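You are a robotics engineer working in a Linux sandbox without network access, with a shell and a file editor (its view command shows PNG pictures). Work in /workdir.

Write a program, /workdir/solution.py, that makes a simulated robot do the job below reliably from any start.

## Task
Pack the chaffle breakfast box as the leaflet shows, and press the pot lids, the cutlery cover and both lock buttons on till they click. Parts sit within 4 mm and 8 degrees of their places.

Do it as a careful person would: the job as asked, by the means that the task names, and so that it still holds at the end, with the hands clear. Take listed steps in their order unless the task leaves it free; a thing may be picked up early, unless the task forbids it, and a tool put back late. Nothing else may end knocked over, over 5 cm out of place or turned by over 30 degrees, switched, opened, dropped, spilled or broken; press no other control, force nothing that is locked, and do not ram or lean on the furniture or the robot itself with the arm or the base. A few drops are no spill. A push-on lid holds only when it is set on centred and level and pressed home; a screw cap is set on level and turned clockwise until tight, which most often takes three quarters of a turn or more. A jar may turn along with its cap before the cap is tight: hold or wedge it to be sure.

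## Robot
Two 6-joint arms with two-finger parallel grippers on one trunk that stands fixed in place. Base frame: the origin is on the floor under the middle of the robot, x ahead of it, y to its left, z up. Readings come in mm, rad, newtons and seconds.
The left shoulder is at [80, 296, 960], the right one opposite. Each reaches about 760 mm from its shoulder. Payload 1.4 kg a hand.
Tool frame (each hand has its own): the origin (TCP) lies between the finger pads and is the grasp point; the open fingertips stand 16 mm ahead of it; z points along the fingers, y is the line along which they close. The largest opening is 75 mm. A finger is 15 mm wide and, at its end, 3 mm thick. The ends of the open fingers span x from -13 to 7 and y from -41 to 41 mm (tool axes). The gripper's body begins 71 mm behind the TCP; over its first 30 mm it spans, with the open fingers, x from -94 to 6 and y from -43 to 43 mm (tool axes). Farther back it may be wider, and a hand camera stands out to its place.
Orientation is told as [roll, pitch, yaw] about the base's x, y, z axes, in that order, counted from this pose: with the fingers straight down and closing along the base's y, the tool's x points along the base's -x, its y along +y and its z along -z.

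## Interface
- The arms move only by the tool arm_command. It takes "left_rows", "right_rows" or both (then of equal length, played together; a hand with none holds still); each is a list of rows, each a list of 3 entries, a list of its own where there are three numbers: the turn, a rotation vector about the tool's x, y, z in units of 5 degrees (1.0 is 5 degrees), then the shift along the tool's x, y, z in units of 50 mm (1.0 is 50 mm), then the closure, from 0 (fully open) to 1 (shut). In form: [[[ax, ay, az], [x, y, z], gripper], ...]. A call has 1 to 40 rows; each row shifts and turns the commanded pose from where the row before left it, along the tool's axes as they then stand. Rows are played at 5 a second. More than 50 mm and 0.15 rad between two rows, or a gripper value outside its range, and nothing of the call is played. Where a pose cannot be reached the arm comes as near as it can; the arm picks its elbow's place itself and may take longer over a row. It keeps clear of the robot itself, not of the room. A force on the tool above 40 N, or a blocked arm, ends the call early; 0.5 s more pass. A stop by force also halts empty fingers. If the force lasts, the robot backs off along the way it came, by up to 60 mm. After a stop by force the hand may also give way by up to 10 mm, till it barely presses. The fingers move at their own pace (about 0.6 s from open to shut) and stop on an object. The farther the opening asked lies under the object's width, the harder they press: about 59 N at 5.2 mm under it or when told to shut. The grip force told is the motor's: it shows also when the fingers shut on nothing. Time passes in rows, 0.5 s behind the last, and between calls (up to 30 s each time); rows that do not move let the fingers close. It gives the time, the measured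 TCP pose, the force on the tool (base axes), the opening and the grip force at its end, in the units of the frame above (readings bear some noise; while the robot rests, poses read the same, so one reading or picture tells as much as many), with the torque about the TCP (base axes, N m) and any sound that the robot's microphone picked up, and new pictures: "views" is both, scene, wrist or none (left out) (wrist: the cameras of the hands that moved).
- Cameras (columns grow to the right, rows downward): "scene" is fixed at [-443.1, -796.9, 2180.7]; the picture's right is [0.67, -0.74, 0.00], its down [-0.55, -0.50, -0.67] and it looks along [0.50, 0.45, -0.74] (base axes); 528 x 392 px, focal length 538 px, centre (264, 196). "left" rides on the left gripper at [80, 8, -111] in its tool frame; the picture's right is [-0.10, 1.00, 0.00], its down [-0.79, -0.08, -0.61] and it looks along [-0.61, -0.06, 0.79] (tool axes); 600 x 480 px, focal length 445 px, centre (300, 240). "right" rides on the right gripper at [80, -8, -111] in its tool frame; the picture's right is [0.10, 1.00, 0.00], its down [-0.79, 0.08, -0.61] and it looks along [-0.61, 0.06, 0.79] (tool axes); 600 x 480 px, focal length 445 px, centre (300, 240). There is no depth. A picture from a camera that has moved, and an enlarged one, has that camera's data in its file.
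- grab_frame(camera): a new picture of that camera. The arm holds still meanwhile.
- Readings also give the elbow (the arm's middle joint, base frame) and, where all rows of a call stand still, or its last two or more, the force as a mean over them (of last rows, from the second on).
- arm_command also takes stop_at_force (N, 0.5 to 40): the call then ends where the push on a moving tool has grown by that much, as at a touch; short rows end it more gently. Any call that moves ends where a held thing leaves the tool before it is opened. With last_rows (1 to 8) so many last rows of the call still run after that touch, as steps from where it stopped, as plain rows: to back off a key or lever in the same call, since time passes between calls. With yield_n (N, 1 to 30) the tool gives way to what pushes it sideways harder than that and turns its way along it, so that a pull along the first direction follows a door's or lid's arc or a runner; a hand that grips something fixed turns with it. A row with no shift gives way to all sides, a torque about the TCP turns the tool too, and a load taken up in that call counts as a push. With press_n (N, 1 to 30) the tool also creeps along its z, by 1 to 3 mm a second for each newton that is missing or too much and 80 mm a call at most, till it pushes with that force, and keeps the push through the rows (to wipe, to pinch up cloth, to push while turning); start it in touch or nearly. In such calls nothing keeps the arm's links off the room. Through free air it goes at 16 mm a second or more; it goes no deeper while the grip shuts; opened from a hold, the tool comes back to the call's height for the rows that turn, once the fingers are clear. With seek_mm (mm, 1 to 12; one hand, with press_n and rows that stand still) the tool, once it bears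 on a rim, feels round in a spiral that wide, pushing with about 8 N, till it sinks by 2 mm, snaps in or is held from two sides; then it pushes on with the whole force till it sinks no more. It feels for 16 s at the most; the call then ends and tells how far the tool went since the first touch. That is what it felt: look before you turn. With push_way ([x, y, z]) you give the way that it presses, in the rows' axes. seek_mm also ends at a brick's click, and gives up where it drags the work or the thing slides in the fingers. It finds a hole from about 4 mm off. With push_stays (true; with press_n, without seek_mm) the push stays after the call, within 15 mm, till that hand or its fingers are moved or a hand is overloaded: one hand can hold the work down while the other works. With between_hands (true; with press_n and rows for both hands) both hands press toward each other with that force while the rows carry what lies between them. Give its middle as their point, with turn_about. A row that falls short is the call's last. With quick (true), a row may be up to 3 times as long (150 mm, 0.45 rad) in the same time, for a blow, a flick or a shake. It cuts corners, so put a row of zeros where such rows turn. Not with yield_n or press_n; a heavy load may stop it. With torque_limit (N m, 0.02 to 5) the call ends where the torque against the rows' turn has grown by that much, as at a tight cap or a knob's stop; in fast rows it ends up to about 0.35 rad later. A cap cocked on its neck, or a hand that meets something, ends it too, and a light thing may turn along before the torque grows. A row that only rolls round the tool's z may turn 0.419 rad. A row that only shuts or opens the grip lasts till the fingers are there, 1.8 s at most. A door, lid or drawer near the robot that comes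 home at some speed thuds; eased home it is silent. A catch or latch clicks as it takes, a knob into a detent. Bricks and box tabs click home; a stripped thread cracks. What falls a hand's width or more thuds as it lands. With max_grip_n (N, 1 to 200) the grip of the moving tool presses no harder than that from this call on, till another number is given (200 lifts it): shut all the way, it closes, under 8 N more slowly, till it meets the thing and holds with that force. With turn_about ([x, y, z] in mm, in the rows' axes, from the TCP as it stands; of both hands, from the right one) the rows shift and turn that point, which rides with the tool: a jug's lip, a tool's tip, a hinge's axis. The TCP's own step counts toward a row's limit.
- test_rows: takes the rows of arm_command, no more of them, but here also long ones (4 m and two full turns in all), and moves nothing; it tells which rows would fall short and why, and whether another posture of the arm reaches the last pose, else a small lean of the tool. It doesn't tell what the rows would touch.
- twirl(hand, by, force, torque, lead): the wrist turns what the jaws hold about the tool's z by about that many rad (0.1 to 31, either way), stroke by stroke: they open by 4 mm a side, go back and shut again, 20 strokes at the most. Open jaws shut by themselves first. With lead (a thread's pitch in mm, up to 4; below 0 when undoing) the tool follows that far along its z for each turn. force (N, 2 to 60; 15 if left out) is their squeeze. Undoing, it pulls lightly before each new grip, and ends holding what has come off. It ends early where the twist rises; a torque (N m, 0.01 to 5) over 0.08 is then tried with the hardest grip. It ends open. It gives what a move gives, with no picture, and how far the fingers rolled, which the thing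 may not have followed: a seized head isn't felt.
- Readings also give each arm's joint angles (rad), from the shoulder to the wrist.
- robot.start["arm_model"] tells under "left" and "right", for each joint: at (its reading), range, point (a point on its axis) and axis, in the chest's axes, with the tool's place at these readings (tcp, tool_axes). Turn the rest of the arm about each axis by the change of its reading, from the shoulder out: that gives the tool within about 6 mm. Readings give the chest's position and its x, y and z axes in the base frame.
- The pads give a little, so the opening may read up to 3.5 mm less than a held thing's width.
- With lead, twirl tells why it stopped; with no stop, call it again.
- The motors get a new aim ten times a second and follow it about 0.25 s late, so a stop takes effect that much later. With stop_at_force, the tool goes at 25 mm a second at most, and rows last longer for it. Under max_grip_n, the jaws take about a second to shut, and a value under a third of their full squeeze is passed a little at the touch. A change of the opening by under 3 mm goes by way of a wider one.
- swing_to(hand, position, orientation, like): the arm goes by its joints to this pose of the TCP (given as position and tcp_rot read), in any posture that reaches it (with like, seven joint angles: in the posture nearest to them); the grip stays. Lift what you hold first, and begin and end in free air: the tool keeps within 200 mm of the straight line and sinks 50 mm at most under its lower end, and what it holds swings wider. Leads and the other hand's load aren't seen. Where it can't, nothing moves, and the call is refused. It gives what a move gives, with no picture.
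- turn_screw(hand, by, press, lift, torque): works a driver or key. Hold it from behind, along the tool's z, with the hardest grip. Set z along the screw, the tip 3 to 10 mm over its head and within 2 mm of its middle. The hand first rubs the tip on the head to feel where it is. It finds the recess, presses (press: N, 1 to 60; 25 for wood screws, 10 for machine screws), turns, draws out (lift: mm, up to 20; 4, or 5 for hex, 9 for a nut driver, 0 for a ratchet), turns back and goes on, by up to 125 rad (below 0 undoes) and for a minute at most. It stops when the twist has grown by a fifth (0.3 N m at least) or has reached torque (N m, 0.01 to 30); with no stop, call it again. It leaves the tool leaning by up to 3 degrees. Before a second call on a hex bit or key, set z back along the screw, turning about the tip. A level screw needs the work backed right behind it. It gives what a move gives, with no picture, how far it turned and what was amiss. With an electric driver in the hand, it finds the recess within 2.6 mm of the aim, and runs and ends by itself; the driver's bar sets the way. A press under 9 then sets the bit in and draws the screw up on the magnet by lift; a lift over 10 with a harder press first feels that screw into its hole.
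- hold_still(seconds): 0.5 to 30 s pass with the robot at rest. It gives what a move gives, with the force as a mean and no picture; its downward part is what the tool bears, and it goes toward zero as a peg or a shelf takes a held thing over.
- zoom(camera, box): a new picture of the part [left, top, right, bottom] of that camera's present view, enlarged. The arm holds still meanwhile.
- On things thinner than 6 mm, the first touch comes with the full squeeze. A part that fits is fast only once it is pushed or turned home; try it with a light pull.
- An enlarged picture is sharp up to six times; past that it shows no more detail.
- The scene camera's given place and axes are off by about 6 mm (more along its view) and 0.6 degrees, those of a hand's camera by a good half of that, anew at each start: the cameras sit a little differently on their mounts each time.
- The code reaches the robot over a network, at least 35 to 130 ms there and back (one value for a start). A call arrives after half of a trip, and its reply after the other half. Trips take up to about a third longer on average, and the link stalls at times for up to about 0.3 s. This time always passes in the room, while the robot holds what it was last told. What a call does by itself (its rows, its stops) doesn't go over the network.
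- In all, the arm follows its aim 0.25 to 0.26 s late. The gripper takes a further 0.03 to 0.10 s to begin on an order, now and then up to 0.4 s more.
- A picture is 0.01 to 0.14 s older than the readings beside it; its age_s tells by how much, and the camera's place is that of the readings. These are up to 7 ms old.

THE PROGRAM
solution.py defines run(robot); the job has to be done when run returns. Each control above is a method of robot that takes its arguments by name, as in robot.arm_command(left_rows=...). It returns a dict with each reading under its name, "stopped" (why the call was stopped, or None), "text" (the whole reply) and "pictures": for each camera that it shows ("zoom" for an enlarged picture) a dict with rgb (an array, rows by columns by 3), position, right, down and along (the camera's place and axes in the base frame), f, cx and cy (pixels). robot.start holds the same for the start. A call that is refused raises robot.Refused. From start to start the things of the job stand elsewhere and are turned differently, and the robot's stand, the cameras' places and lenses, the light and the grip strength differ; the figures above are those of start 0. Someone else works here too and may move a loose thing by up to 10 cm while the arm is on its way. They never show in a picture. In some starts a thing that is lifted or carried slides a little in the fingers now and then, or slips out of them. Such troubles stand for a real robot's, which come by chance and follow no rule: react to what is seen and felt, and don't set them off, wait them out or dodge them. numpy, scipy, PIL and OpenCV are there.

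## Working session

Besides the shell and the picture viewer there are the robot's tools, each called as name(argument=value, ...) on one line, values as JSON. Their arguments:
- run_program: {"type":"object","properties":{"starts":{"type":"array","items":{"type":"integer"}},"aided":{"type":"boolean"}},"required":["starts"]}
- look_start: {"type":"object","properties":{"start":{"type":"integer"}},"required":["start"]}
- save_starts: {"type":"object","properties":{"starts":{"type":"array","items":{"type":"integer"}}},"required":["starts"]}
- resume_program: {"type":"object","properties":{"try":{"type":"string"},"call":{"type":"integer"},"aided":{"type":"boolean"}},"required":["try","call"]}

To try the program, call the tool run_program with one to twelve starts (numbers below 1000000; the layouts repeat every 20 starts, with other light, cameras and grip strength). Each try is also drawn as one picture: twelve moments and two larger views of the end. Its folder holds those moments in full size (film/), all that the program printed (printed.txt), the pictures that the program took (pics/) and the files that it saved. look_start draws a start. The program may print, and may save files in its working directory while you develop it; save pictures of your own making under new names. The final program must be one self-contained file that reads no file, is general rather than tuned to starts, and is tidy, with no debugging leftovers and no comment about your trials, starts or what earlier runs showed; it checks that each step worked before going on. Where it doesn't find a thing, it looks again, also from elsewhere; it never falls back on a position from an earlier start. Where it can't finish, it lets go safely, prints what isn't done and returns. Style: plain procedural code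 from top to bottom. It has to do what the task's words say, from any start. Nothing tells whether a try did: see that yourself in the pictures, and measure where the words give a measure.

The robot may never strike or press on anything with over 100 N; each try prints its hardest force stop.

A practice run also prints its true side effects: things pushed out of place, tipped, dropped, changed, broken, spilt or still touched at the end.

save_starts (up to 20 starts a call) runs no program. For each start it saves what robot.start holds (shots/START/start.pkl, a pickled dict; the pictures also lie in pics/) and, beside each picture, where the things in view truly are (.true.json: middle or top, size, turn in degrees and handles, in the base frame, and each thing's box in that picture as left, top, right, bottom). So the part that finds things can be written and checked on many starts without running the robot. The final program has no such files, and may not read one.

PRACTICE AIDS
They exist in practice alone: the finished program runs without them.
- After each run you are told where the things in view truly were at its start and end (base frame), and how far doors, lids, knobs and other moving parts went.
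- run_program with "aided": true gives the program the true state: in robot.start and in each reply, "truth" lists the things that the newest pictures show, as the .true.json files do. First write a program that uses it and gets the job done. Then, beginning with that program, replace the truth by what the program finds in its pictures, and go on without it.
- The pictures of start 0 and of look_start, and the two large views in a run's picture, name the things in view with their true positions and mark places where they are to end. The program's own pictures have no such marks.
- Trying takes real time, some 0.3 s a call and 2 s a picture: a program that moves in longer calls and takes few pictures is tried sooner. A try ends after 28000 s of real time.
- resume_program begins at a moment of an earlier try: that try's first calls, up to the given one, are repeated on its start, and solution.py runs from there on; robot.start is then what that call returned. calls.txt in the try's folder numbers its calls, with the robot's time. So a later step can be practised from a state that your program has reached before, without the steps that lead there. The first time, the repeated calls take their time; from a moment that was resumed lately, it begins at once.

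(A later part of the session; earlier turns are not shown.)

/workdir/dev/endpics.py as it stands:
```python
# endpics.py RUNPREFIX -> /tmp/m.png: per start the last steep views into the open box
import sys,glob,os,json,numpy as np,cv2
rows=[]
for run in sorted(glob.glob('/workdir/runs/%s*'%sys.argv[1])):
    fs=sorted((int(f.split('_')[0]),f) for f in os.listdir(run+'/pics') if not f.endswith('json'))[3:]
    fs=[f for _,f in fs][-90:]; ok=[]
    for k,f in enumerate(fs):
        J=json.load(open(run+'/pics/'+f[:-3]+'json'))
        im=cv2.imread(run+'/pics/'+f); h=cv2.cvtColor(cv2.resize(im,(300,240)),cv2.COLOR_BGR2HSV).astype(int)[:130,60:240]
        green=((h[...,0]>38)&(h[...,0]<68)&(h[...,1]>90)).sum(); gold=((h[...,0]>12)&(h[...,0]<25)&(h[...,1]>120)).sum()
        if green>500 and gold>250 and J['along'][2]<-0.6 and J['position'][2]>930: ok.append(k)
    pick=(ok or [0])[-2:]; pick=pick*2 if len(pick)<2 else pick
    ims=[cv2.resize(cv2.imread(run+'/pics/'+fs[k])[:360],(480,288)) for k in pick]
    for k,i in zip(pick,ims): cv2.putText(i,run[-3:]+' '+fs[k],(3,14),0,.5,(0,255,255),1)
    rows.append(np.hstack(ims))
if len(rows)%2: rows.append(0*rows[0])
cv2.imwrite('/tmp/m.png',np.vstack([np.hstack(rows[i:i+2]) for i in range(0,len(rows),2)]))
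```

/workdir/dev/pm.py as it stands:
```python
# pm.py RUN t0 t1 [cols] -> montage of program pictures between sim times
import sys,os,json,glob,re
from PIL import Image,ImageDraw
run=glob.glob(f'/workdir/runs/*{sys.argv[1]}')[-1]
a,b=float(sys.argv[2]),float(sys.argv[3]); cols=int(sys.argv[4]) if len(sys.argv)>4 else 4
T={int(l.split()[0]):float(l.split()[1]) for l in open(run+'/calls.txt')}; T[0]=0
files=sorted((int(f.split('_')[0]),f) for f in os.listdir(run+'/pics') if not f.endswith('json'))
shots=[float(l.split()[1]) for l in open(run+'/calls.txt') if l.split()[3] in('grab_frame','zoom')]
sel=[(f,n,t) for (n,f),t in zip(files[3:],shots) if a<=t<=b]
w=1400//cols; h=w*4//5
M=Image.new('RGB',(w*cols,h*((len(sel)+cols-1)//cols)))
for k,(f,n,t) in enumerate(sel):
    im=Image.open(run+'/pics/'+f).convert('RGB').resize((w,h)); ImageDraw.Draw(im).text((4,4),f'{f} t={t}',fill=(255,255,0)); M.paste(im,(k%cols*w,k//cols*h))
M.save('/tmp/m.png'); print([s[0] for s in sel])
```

run_program(starts=[240,223,229,230,253,254,239,245])

```text
start 240: the program ran to its end; ended at 1141 s after 856 calls; force stops 0; side effects: none; picture: runs/043_start240/film.png
truly, at the start (base frame, mm): breakfast box middle [571.0, 8.0, 778.0], turned -94.0 degrees; long divider middle [729.0, 254.0, 775.0], turned -118.0 degrees; short divider middle [701.0, 269.0, 775.0], turned -118.0 degrees; short divider middle [673.0, 285.0, 775.0], turned -118.0 degrees; ice pack middle [613.0, 460.0, 766.0], turned -78.0 degrees; chaffle half middle [434.0, 163.0, 768.0], turned 118.0 degrees; chaffle half middle [551.0, 385.0, 763.0], turned -179.0 degrees; chaffle half middle [555.0, 273.0, 746.0], turned -71.0 degrees; chaffle half middle [333.0, 328.0, 763.0], turned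 76.0 degrees; sausage link middle [375.0, 517.0, 750.0], turned -45.0 degrees; sausage link middle [688.0, 450.0, 750.0], turned 55.0 degrees; syrup pot middle [364.0, -37.0, 759.0], turned 80.0 degrees; cream cheese pot middle [437.0, 53.0, 759.0], turned 82.0 degrees; breakfast box lid middle [595.0, -306.0, 748.0], turned -89.0 degrees; travel fork middle [400.0, -338.0, 744.0], turned -94.0 degrees; travel spoon middle [340.0, -366.0, 744.0], turned -82.0 degrees
truly, at the end (base frame, mm): breakfast box middle [421.0, -72.0, 778.0], turned -95.0 degrees; breakfast box lid middle [422.0, -72.0, 810.0], turned -95.0 degrees; travel spoon middle [412.0, -71.0, 811.0], turned -98.0 degrees; cutlery cover middle [422.0, -72.0, 816.0], turned -96.0 degrees; lock button middle [432.0, 51.0, 815.0], turned 78.0 degrees; lock button middle [409.0, -194.0, 815.0], turned 159.0 degrees; sausage board middle [425.0, 418.0, 744.0], turned -97.0 degrees; toast rack middle [458.0, 237.0, 751.0], turned -84.0 degrees
packed: long divider 1.4 mm/1 deg, short divider 1.0 mm/1 deg, short divider 1.3 mm/1 deg, lid 0.1 mm/0 deg, ice pack 3.1 mm/0 deg, cover clicked, cheese pot 0.3 mm/0 deg, syrup pot 0.9 mm/0 deg, fork 1.4 mm/0 deg, pot lid clicked, pot lid clicked, button clicked, button clicked, chaffle 2.8 mm/1 deg, chaffle 2.5 mm/1 deg, chaffle 1.9 mm/1 deg, chaffle 2.6 mm/0 deg, sausage 1.9 mm/1 deg, sausage 2.7 mm/0 deg, spoon 2.4 mm/2 deg
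the job is done

start 223: the program ran to its end; ended at 1210 s after 922 calls; force stops 0; side effects: none; picture: runs/043_start223/film.png
truly, at the start (base frame, mm): breakfast box middle [556.0, -47.0, 778.0], turned -89.0 degrees; long divider middle [636.0, 183.0, 775.0], turned -103.0 degrees; short divider middle [605.0, 190.0, 775.0], turned -103.0 degrees; short divider middle [574.0, 197.0, 775.0], turned -103.0 degrees; ice pack middle [790.0, 368.0, 766.0], turned 100.0 degrees; chaffle half middle [499.0, 344.0, 763.0], turned 91.0 degrees; chaffle half middle [364.0, 101.0, 763.0], turned 10.0 degrees; chaffle half middle [403.0, 443.0, 763.0], turned -21.0 degrees; chaffle half middle [361.0, 357.0, 769.0], turned 173.0 degrees; sausage link middle [343.0, 296.0, 750.0], turned -7.0 degrees; sausage link middle [545.0, 420.0, 750.0], turned 102.0 degrees; syrup pot middle [362.0, -127.0, 759.0], turned 49.0 degrees; cream cheese pot middle [370.0, 42.0, 759.0], turned 81.0 degrees; breakfast box lid middle [598.0, -350.0, 748.0], turned -90.0 degrees; travel fork middle [399.0, -430.0, 744.0], turned -94.0 degrees; travel spoon middle [331.0, -376.0, 744.0], turned -92.0 degrees
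truly, at the end (base frame, mm): breakfast box middle [421.0, -67.0, 778.0], turned -88.0 degrees; breakfast box lid middle [422.0, -66.0, 810.0], turned -88.0 degrees; travel fork middle [431.0, -65.0, 811.0], turned -87.0 degrees; travel spoon middle [411.0, -65.0, 811.0], turned -90.0 degrees; cutlery cover middle [422.0, -66.0, 816.0], turned -89.0 degrees; lock button middle [424.0, -190.0, 815.0], turned 156.0 degrees; lock button middle [417.0, 56.0, 815.0], turned -90.0 degrees; sausage board middle [435.0, 345.0, 744.0], turned -91.0 degrees; toast rack middle [448.0, 190.0, 751.0], turned -90.0 degrees; linen caddy middle [553.0, 710.0, 771.0], turned -90.0 degrees; divider stand middle [609.0, 188.0, 752.0], turned -109.0 degrees
trying again at 1065 s, because the button is not in its seat
packed: long divider 0.4 mm/0 deg, short divider 1.3 mm/0 deg, short divider 2.0 mm/0 deg, lid 0.1 mm/0 deg, ice pack 0.9 mm/2 deg, cover clicked, cheese pot 0.2 mm/1 deg, syrup pot 0.7 mm/0 deg, fork 2.4 mm/1 deg, pot lid clicked, pot lid clicked, button clicked, button clicked, chaffle 2.1 mm/1 deg, chaffle 1.6 mm/1 deg, chaffle 2.0 mm/1 deg, chaffle 2.4 mm/0 deg, sausage 2.7 mm/2 deg, sausage 1.2 mm/1 deg, spoon 1.3 mm/2 deg
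the job is done

start 229: the program ran to its end; ended at 1120 s after 825 calls; force stops 0; side effects: none; picture: runs/043_start229/film.png
truly, at the start (base frame, mm): breakfast box middle [521.0, -342.0, 778.0], turned -89.0 degrees; long divider middle [659.0, -118.0, 775.0], turned -113.0 degrees; short divider middle [630.0, -106.0, 775.0], turned -113.0 degrees; short divider middle [600.0, -93.0, 775.0], turned -113.0 degrees; ice pack middle [564.0, 21.0, 766.0], turned -165.0 degrees; chaffle half middle [289.0, -203.0, 763.0], turned 109.0 degrees; chaffle half middle [523.0, -131.0, 763.0], turned 106.0 degrees; chaffle half middle [665.0, 96.0, 763.0], turned 49.0 degrees; chaffle half middle [445.0, 144.0, 763.0], turned 156.0 degrees; sausage link middle [359.0, 81.0, 759.0], turned 80.0 degrees; sausage link middle [473.0, 12.0, 750.0], turned 114.0 degrees; syrup pot middle [360.0, -381.0, 759.0], turned -24.0 degrees; cream cheese pot middle [282.0, 26.0, 759.0], turned -179.0 degrees; breakfast box lid middle [545.0, -680.0, 748.0], turned -92.0 degrees; travel fork middle [349.0, -684.0, 744.0], turned -88.0 degrees; travel spoon middle [303.0, -700.0, 744.0], turned -90.0 degrees
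truly, at the end (base frame, mm): breakfast box middle [484.0, -357.0, 778.0], turned -92.0 degrees; breakfast box lid middle [485.0, -357.0, 810.0], turned -92.0 degrees; travel fork middle [496.0, -358.0, 811.0], turned -93.0 degrees; travel spoon middle [472.0, -357.0, 811.0], turned -92.0 degrees; cutlery cover middle [485.0, -357.0, 816.0], turned -92.0 degrees; lock button middle [478.0, -479.0, 815.0], turned -6.0 degrees; lock button middle [489.0, -234.0, 815.0], turned -127.0 degrees; linen caddy middle [503.0, 410.0, 771.0], turned -90.0 degrees; toast rack middle [398.0, -110.0, 751.0], turned -90.0 degrees
trying again at 141 s, because the box is not where it was
trying again at 482 s, because the ice pack has slid in the fingers
trying again at 514 s, because the ice pack has slid in the fingers
packed: long divider 1.9 mm/0 deg, short divider 1.2 mm/1 deg, short divider 1.2 mm/1 deg, lid 0.3 mm/0 deg, ice pack 2.1 mm/1 deg, cover clicked, cheese pot 0.2 mm/0 deg, syrup pot 0.8 mm/0 deg, fork 0.8 mm/0 deg, pot lid clicked, pot lid clicked, button clicked, button clicked, chaffle 0.8 mm/1 deg, chaffle 0.6 mm/1 deg, chaffle 0.9 mm/1 deg, chaffle 1.1 mm/0 deg, sausage 0.7 mm/1 deg, sausage 2.0 mm/0 deg, spoon 2.0 mm/0 deg
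the job is done

start 230: the program ran to its end; ended at 1186 s after 876 calls; force stops 0; side effects: none; picture: runs/043_start230/film.png
truly, at the start (base frame, mm): breakfast box middle [573.0, -96.0, 778.0], turned -95.0 degrees; long divider middle [636.0, 196.0, 775.0], turned -102.0 degrees; short divider middle [605.0, 203.0, 775.0], turned -102.0 degrees; short divider middle [573.0, 210.0, 775.0], turned -102.0 degrees; ice pack middle [784.0, 276.0, 766.0], turned -152.0 degrees; chaffle half middle [348.0, 134.0, 767.0], turned -156.0 degrees; chaffle half middle [438.0, 141.0, 770.0], turned -99.0 degrees; chaffle half middle [414.0, 327.0, 772.0], turned -13.0 degrees; chaffle half middle [719.0, 86.0, 763.0], turned 131.0 degrees; sausage link middle [324.0, 290.0, 750.0], turned 24.0 degrees; sausage link middle [533.0, 365.0, 750.0], turned -53.0 degrees; syrup pot middle [433.0, -158.0, 759.0], turned -164.0 degrees; cream cheese pot middle [391.0, -28.0, 759.0], turned -173.0 degrees; breakfast box lid middle [598.0, -400.0, 748.0], turned -90.0 degrees; travel fork middle [396.0, -478.0, 744.0], turned -89.0 degrees; travel spoon middle [353.0, -450.0, 744.0], turned -90.0 degrees
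truly, at the end (base frame, mm): breakfast box middle [413.0, -78.0, 778.0], turned -96.0 degrees; breakfast box lid middle [413.0, -79.0, 810.0], turned -96.0 degrees; travel fork middle [427.0, -80.0, 811.0], turned -97.0 degrees; travel spoon middle [400.0, -76.0, 811.0], turned -93.0 degrees; cutlery cover middle [413.0, -79.0, 816.0], turned -96.0 degrees; lock button middle [425.0, 44.0, 815.0], turned -157.0 degrees; lock button middle [400.0, -201.0, 815.0], turned 8.0 degrees; sausage board middle [412.0, 291.0, 744.0], turned -107.0 degrees; linen caddy middle [553.0, 660.0, 771.0], turned -90.0 degrees; toast rack middle [453.0, 139.0, 751.0], turned -99.0 degrees
trying again at 156 s, because the syrup pot is not where it was
trying again at 556 s, because the left arm stopped: stopped in row 3 (left hand): the held thing left the tool; the commanded pose is now the measured one
packed: long divider 1.5 mm/0 deg, short divider 1.5 mm/0 deg, short divider 1.2 mm/1 deg, lid 0.0 mm/0 deg, ice pack 2.2 mm/2 deg, cover clicked, cheese pot 0.7 mm/0 deg, syrup pot 0.9 mm/0 deg, fork 2.3 mm/2 deg, pot lid clicked, pot lid clicked, button clicked, button clicked, chaffle 1.3 mm/1 deg, chaffle 2.8 mm/0 deg, chaffle 2.9 mm/0 deg, chaffle 2.6 mm/1 deg, sausage 2.3 mm/0 deg, sausage 2.5 mm/0 deg, spoon 2.3 mm/2 deg
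the job is done

start 253: the program ran to its end; ended at 1238 s after 920 calls; force stops 0; side effects: none; picture: runs/043_start253/film.png
truly, at the start (base frame, mm): breakfast box middle [536.0, -92.0, 778.0], turned -94.0 degrees; long divider middle [735.0, 120.0, 775.0], turned -102.0 degrees; short divider middle [704.0, 127.0, 775.0], turned -102.0 degrees; short divider middle [673.0, 134.0, 775.0], turned -102.0 degrees; ice pack middle [677.0, 285.0, 766.0], turned 178.0 degrees; chaffle half middle [566.0, 296.0, 763.0], turned 139.0 degrees; chaffle half middle [421.0, 160.0, 770.0], turned -98.0 degrees; chaffle half middle [383.0, 389.0, 768.0], turned -88.0 degrees; chaffle half middle [485.0, 151.0, 770.0], turned -98.0 degrees; sausage link middle [451.0, 283.0, 756.0], turned 150.0 degrees; sausage link middle [287.0, 225.0, 750.0], turned -90.0 degrees; syrup pot middle [298.0, -20.0, 759.0], turned -150.0 degrees; cream cheese pot middle [400.0, -40.0, 759.0], turned 100.0 degrees; breakfast box lid middle [548.0, -400.0, 748.0], turned -90.0 degrees; travel fork middle [343.0, -384.0, 744.0], turned -94.0 degrees; travel spoon middle [287.0, -374.0, 744.0], turned -83.0 degrees
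truly, at the end (base frame, mm): breakfast box middle [413.0, -84.0, 778.0], turned -95.0 degrees; breakfast box lid middle [414.0, -85.0, 810.0], turned -95.0 degrees; travel fork middle [424.0, -87.0, 811.0], turned -95.0 degrees; travel spoon middle [401.0, -84.0, 811.0], turned -95.0 degrees; cutlery cover middle [414.0, -85.0, 816.0], turned -95.0 degrees; lock button middle [403.0, -207.0, 815.0], turned 32.0 degrees; lock button middle [423.0, 39.0, 815.0], turned 147.0 degrees; toast rack middle [437.0, 157.0, 751.0], turned -98.0 degrees
trying again at 153 s, because the pot lid is not where it was
trying again at 445 s, because the short divider has shifted
packed: long divider 1.1 mm/0 deg, short divider 0.6 mm/0 deg, short divider 0.6 mm/0 deg, lid 0.1 mm/0 deg, ice pack 1.6 mm/1 deg, cover clicked, cheese pot 1.0 mm/0 deg, syrup pot 0.9 mm/0 deg, fork 1.4 mm/0 deg, pot lid clicked, pot lid clicked, button clicked, button clicked, chaffle 1.0 mm/1 deg, chaffle 1.6 mm/0 deg, chaffle 2.1 mm/1 deg, chaffle 2.1 mm/0 deg, sausage 1.4 mm/0 deg, sausage 2.1 mm/0 deg, spoon 1.1 mm/0 deg
the job is done

start 254: the program ran to its end; ended at 1177 s after 903 calls; force stops 0; side effects: none; picture: runs/043_start254/film.png
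truly, at the start (base frame, mm): breakfast box middle [586.0, -23.0, 778.0], turned -91.0 degrees; long divider middle [713.0, 189.0, 775.0], turned -105.0 degrees; short divider middle [682.0, 197.0, 775.0], turned -105.0 degrees; short divider middle [651.0, 205.0, 775.0], turned -105.0 degrees; ice pack middle [537.0, 412.0, 766.0], turned -108.0 degrees; chaffle half middle [333.0, 405.0, 763.0], turned -97.0 degrees; chaffle half middle [744.0, 307.0, 763.0], turned 12.0 degrees; chaffle half middle [419.0, 255.0, 754.0], turned -151.0 degrees; chaffle half middle [433.0, 113.0, 768.0], turned 100.0 degrees; sausage link middle [397.0, 435.0, 754.0], turned 119.0 degrees; sausage link middle [337.0, 177.0, 750.0], turned 124.0 degrees; syrup pot middle [441.0, -3.0, 759.0], turned -172.0 degrees; cream cheese pot middle [378.0, 65.0, 759.0], turned 177.0 degrees; breakfast box lid middle [599.0, -342.0, 748.0], turned -87.0 degrees; travel fork middle [403.0, -400.0, 744.0], turned -90.0 degrees; travel spoon middle [348.0, -441.0, 744.0], turned -99.0 degrees
truly, at the end (base frame, mm): breakfast box middle [415.0, -88.0, 778.0], turned -90.0 degrees; breakfast box lid middle [416.0, -87.0, 810.0], turned -90.0 degrees; travel fork middle [428.0, -88.0, 811.0], turned -90.0 degrees; travel spoon middle [403.0, -87.0, 811.0], turned -90.0 degrees; cutlery cover middle [416.0, -87.0, 816.0], turned -90.0 degrees; lock button middle [415.0, 35.0, 815.0], turned -89.0 degrees; lock button middle [414.0, -211.0, 815.0], turned -19.0 degrees; sausage board middle [438.0, 345.0, 744.0], turned -90.0 degrees; toast rack middle [448.0, 190.0, 751.0], turned -90.0 degrees; linen caddy middle [553.0, 710.0, 771.0], turned -90.0 degrees
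trying again at 336 s, because the short divider has shifted
trying again at 408 s, because the short divider has shifted
packed: long divider 0.8 mm/0 deg, short divider 1.9 mm/0 deg, short divider 0.8 mm/0 deg, lid 0.0 mm/0 deg, ice pack 2.6 mm/0 deg, cover clicked, cheese pot 0.4 mm/0 deg, syrup pot 0.8 mm/0 deg, fork 0.9 mm/0 deg, pot lid clicked, pot lid clicked, button clicked, button clicked, chaffle 1.6 mm/0 deg, chaffle 1.4 mm/0 deg, chaffle 2.1 mm/0 deg, chaffle 1.0 mm/1 deg, sausage 1.4 mm/0 deg, sausage 1.8 mm/2 deg, spoon 1.2 mm/1 deg
the job is done

start 239: the program ran to its end; ended at 1406 s after 1024 calls; force stops 0; side effects: none; picture: runs/043_start239/film.png
truly, at the start (base frame, mm): breakfast box middle [552.0, -79.0, 778.0], turned -96.0 degrees; long divider middle [755.0, 113.0, 775.0], turned -77.0 degrees; short divider middle [724.0, 106.0, 775.0], turned -77.0 degrees; short divider middle [693.0, 99.0, 775.0], turned -77.0 degrees; ice pack middle [704.0, 275.0, 766.0], turned -130.0 degrees; chaffle half middle [438.0, 410.0, 763.0], turned -7.0 degrees; chaffle half middle [356.0, 198.0, 769.0], turned 42.0 degrees; chaffle half middle [552.0, 195.0, 763.0], turned 108.0 degrees; chaffle half middle [789.0, 364.0, 763.0], turned 115.0 degrees; sausage link middle [364.0, 335.0, 756.0], turned -44.0 degrees; sausage link middle [440.0, 234.0, 759.0], turned 86.0 degrees; syrup pot middle [375.0, -122.0, 759.0], turned 110.0 degrees; cream cheese pot middle [378.0, -15.0, 759.0], turned 81.0 degrees; breakfast box lid middle [590.0, -386.0, 748.0], turned -89.0 degrees; travel fork middle [393.0, -435.0, 744.0], turned -90.0 degrees; travel spoon middle [348.0, -453.0, 744.0], turned -95.0 degrees
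truly, at the end (base frame, mm): breakfast box middle [413.0, -39.0, 778.0], turned -96.0 degrees; breakfast box lid middle [413.0, -38.0, 810.0], turned -96.0 degrees; travel fork middle [425.0, -40.0, 811.0], turned -97.0 degrees; travel spoon middle [402.0, -37.0, 811.0], turned -96.0 degrees; cutlery cover middle [413.0, -38.0, 816.0], turned -97.0 degrees; lock button middle [400.0, -162.0, 815.0], turned 85.0 degrees; lock button middle [427.0, 83.0, 815.0], turned 64.0 degrees; sausage board middle [418.0, 277.0, 744.0], turned -93.0 degrees; toast rack middle [448.0, 140.0, 751.0], turned -90.0 degrees; linen caddy middle [553.0, 660.0, 771.0], turned -90.0 degrees
trying again at 577 s, because the left arm stopped: stopped in row 4 (left hand): the held thing left the tool; the commanded pose is now the measured one
packed: long divider 0.8 mm/1 deg, short divider 1.1 mm/0 deg, short divider 0.4 mm/0 deg, lid 0.1 mm/0 deg, ice pack 1.9 mm/0 deg, cover clicked, cheese pot 2.0 mm/0 deg, syrup pot 0.9 mm/0 deg, fork 0.6 mm/0 deg, pot lid clicked, pot lid clicked, button clicked, button clicked, chaffle 1.4 mm/0 deg, chaffle 1.3 mm/0 deg, chaffle 1.9 mm/1 deg, chaffle 2.1 mm/1 deg, sausage 1.3 mm/0 deg, sausage 1.5 mm/1 deg, spoon 1.3 mm/0 deg
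the job is done

start 245: the program ran to its end; ended at 1180 s after 870 calls; force stops 0; side effects: none; picture: runs/043_start245/film.png
truly, at the start (base frame, mm): breakfast box middle [584.0, -93.0, 778.0], turned -84.0 degrees; long divider middle [708.0, 158.0, 775.0], turned -91.0 degrees; short divider middle [676.0, 158.0, 775.0], turned -91.0 degrees; short divider middle [644.0, 159.0, 775.0], turned -91.0 degrees; ice pack middle [606.0, 343.0, 766.0], turned 87.0 degrees; chaffle half middle [317.0, 174.0, 763.0], turned -92.0 degrees; chaffle half middle [579.0, 121.0, 763.0], turned 120.0 degrees; chaffle half middle [422.0, 209.0, 749.0], turned -29.0 degrees; chaffle half middle [534.0, 355.0, 763.0], turned 128.0 degrees; sausage link middle [690.0, 373.0, 750.0], turned -33.0 degrees; sausage link middle [340.0, 320.0, 750.0], turned 34.0 degrees; syrup pot middle [400.0, -28.0, 759.0], turned 178.0 degrees; cream cheese pot middle [401.0, -87.0, 759.0], turned 97.0 degrees; breakfast box lid middle [595.0, -403.0, 748.0], turned -89.0 degrees; travel fork middle [394.0, -466.0, 744.0], turned -83.0 degrees; travel spoon middle [333.0, -470.0, 744.0], turned 103.0 degrees
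truly, at the end (base frame, mm): breakfast box middle [427.0, -57.0, 778.0], turned -85.0 degrees; breakfast box lid middle [428.0, -56.0, 810.0], turned -85.0 degrees; travel fork middle [439.0, -58.0, 811.0], turned -85.0 degrees; travel spoon middle [416.0, -58.0, 811.0], turned -86.0 degrees; cutlery cover middle [428.0, -56.0, 816.0], turned -85.0 degrees; lock button middle [437.0, -179.0, 815.0], turned 6.0 degrees; lock button middle [417.0, 66.0, 815.0], turned 179.0 degrees; sausage board middle [438.0, 295.0, 744.0], turned -90.0 degrees; linen caddy middle [553.0, 660.0, 771.0], turned -90.0 degrees; toast rack middle [441.0, 123.0, 751.0], turned -94.0 degrees
trying again at 295 s, because the long divider is not where it was
packed: long divider 0.8 mm/1 deg, short divider 1.7 mm/0 deg, short divider 1.1 mm/0 deg, lid 0.2 mm/0 deg, ice pack 2.7 mm/1 deg, cover clicked, cheese pot 1.3 mm/0 deg, syrup pot 1.5 mm/0 deg, fork 1.4 mm/0 deg, pot lid clicked, pot lid clicked, button clicked, button clicked, chaffle 1.6 mm/1 deg, chaffle 1.8 mm/1 deg, chaffle 2.0 mm/0 deg, chaffle 1.7 mm/0 deg, sausage 2.7 mm/0 deg, sausage 1.9 mm/0 deg, spoon 0.9 mm/0 deg
the job is done
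```

```bash
cd /workdir; cp solution.py /tmp/solution_043.py; python3 dev/endpics.py 043; cp /tmp/m.png /tmp/m1.png; python3 dev/pm.py 043_start240 1070 1141 5; cp /tmp/m.png /tmp/m2.png; python3 dev/pm.py 043_start230 530 600 5; cp /tmp/m.png /tmp/m3.png; python3 dev/pm.py 043_start239 555 625 5; cp /tmp/m.png /tmp/m4.png
```

```text
['854_left.png', '855_right.png', '858_right.png', '866_right.png', '871_left.png', '872_right.png', '878_left.png', '879_right.png', '882_right.png', '891_right.png', '894_left.png', '895_right.png']
['418_right.png', '419_left.png', '423_left.png', '440_left.png', '442_left.png', '444_left.png', '446_left.png', '448_left.png', '451_left.png', '463_left.png']
['444_right.png', '445_left.png', '448_left.png', '461_left.png', '463_left.png', '465_left.png', '467_left.png', '469_left.png', '472_left.png', '480_left.png', '486_right.png', '487_left.png']
```

View /tmp/m1.png

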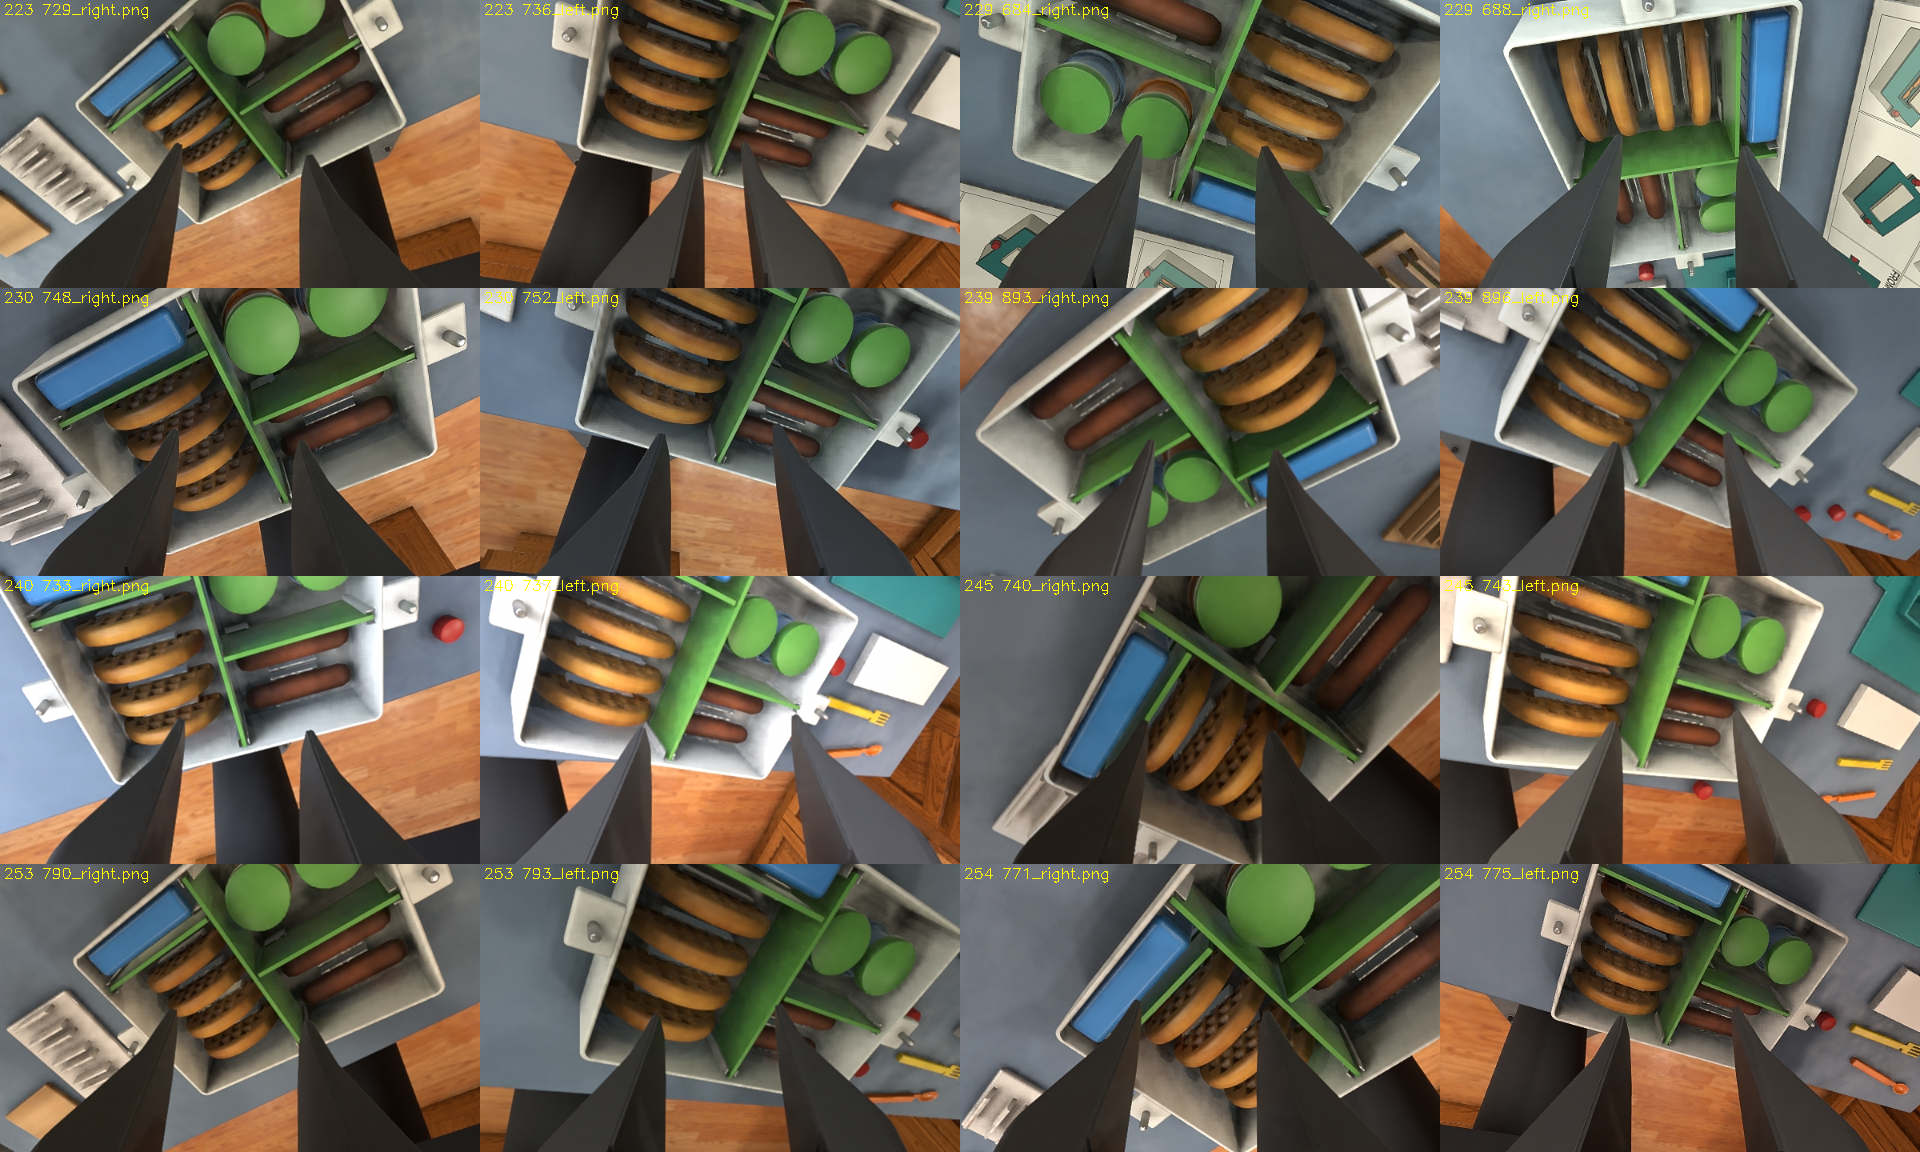

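View /tmp/m2.png

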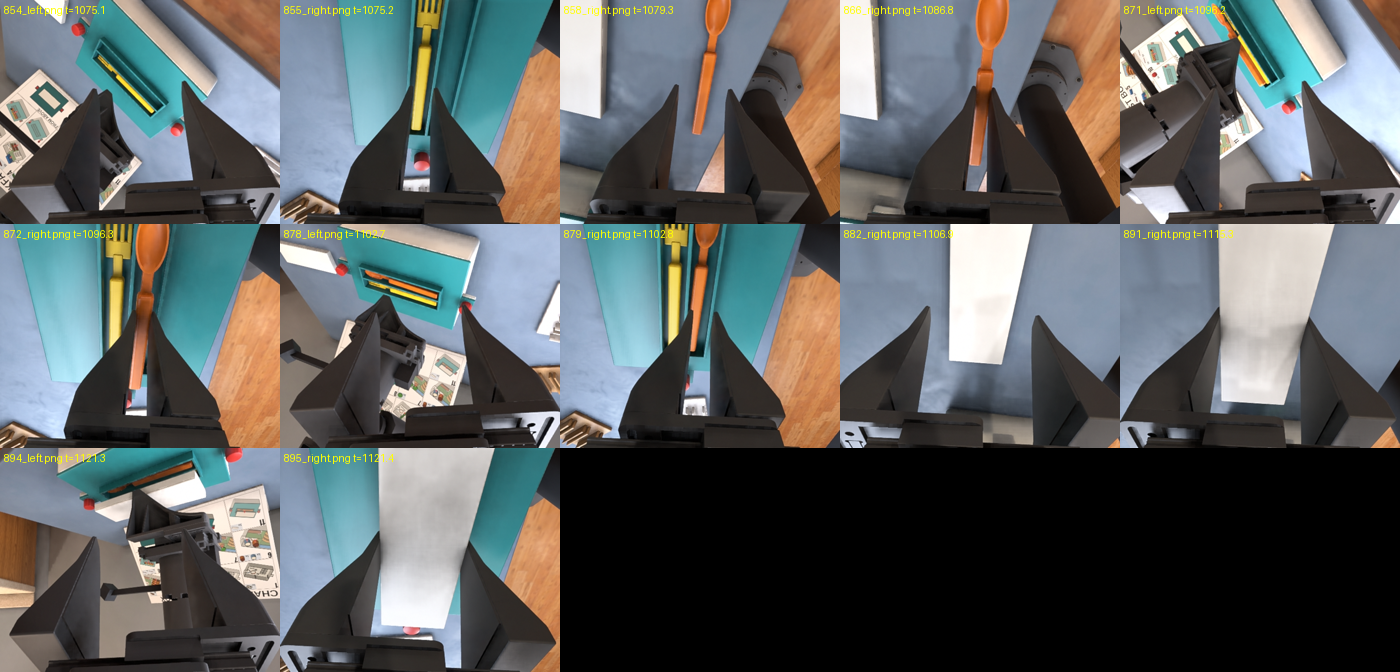

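View /tmp/m3.png

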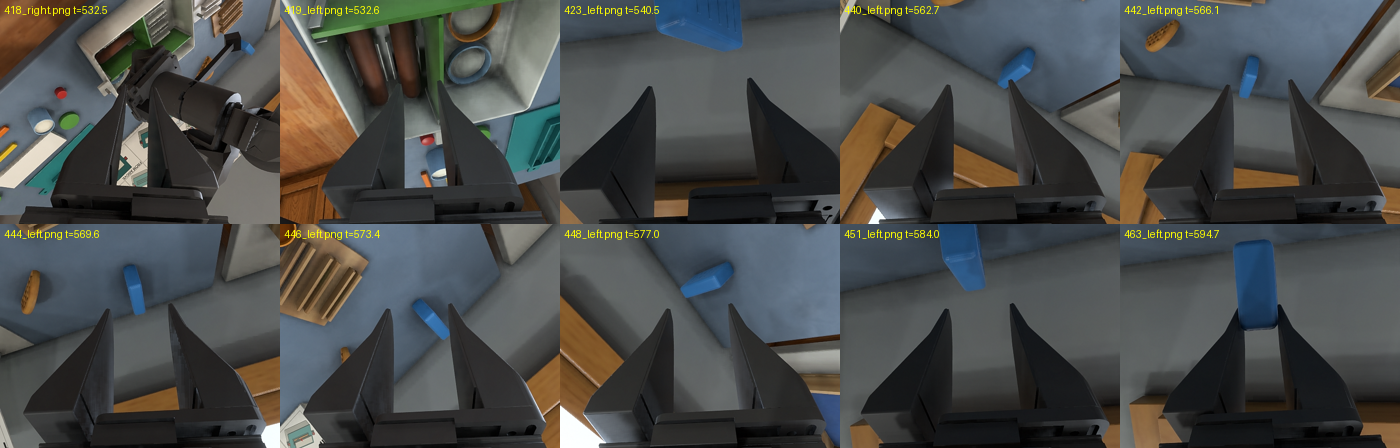

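View /tmp/m4.png

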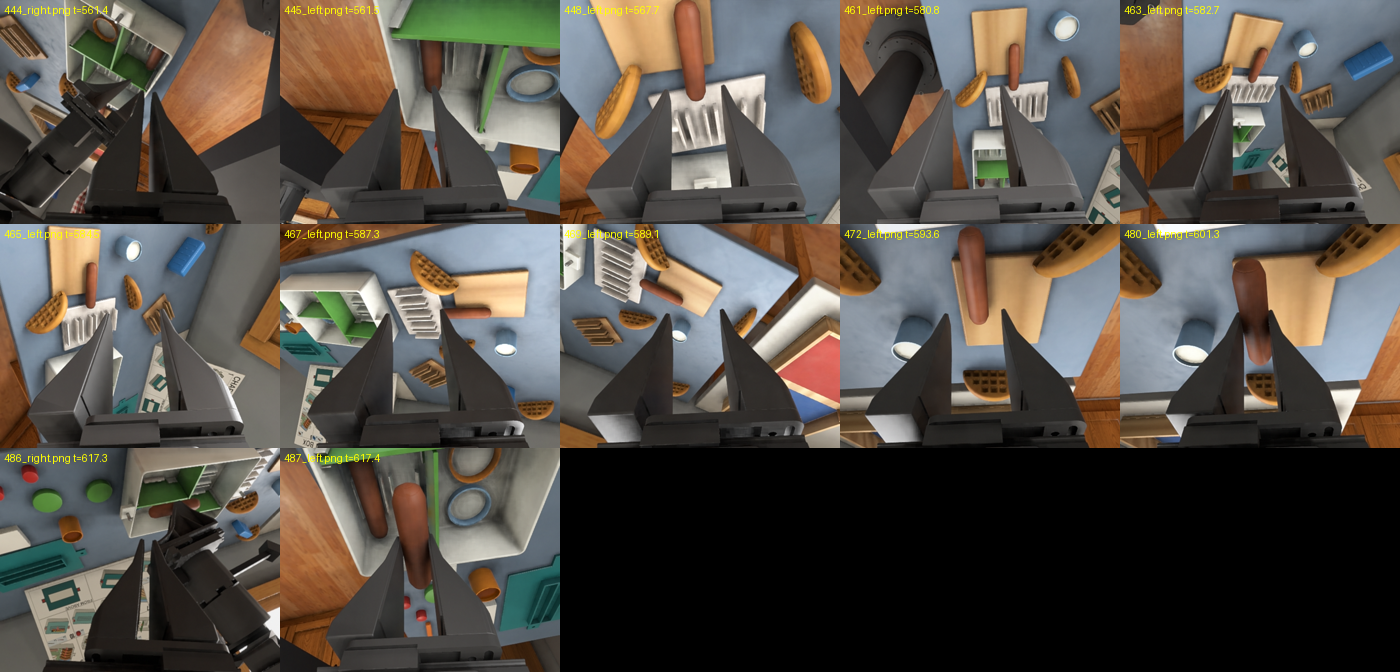

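```bash
cd /workdir; cmp solution.py /tmp/solution_043.py && echo same; wc -l solution.py; ls
```

```text
same
3223 solution.py
ck
dev
pics
runs
shots
solution.py
src
start0
states
```

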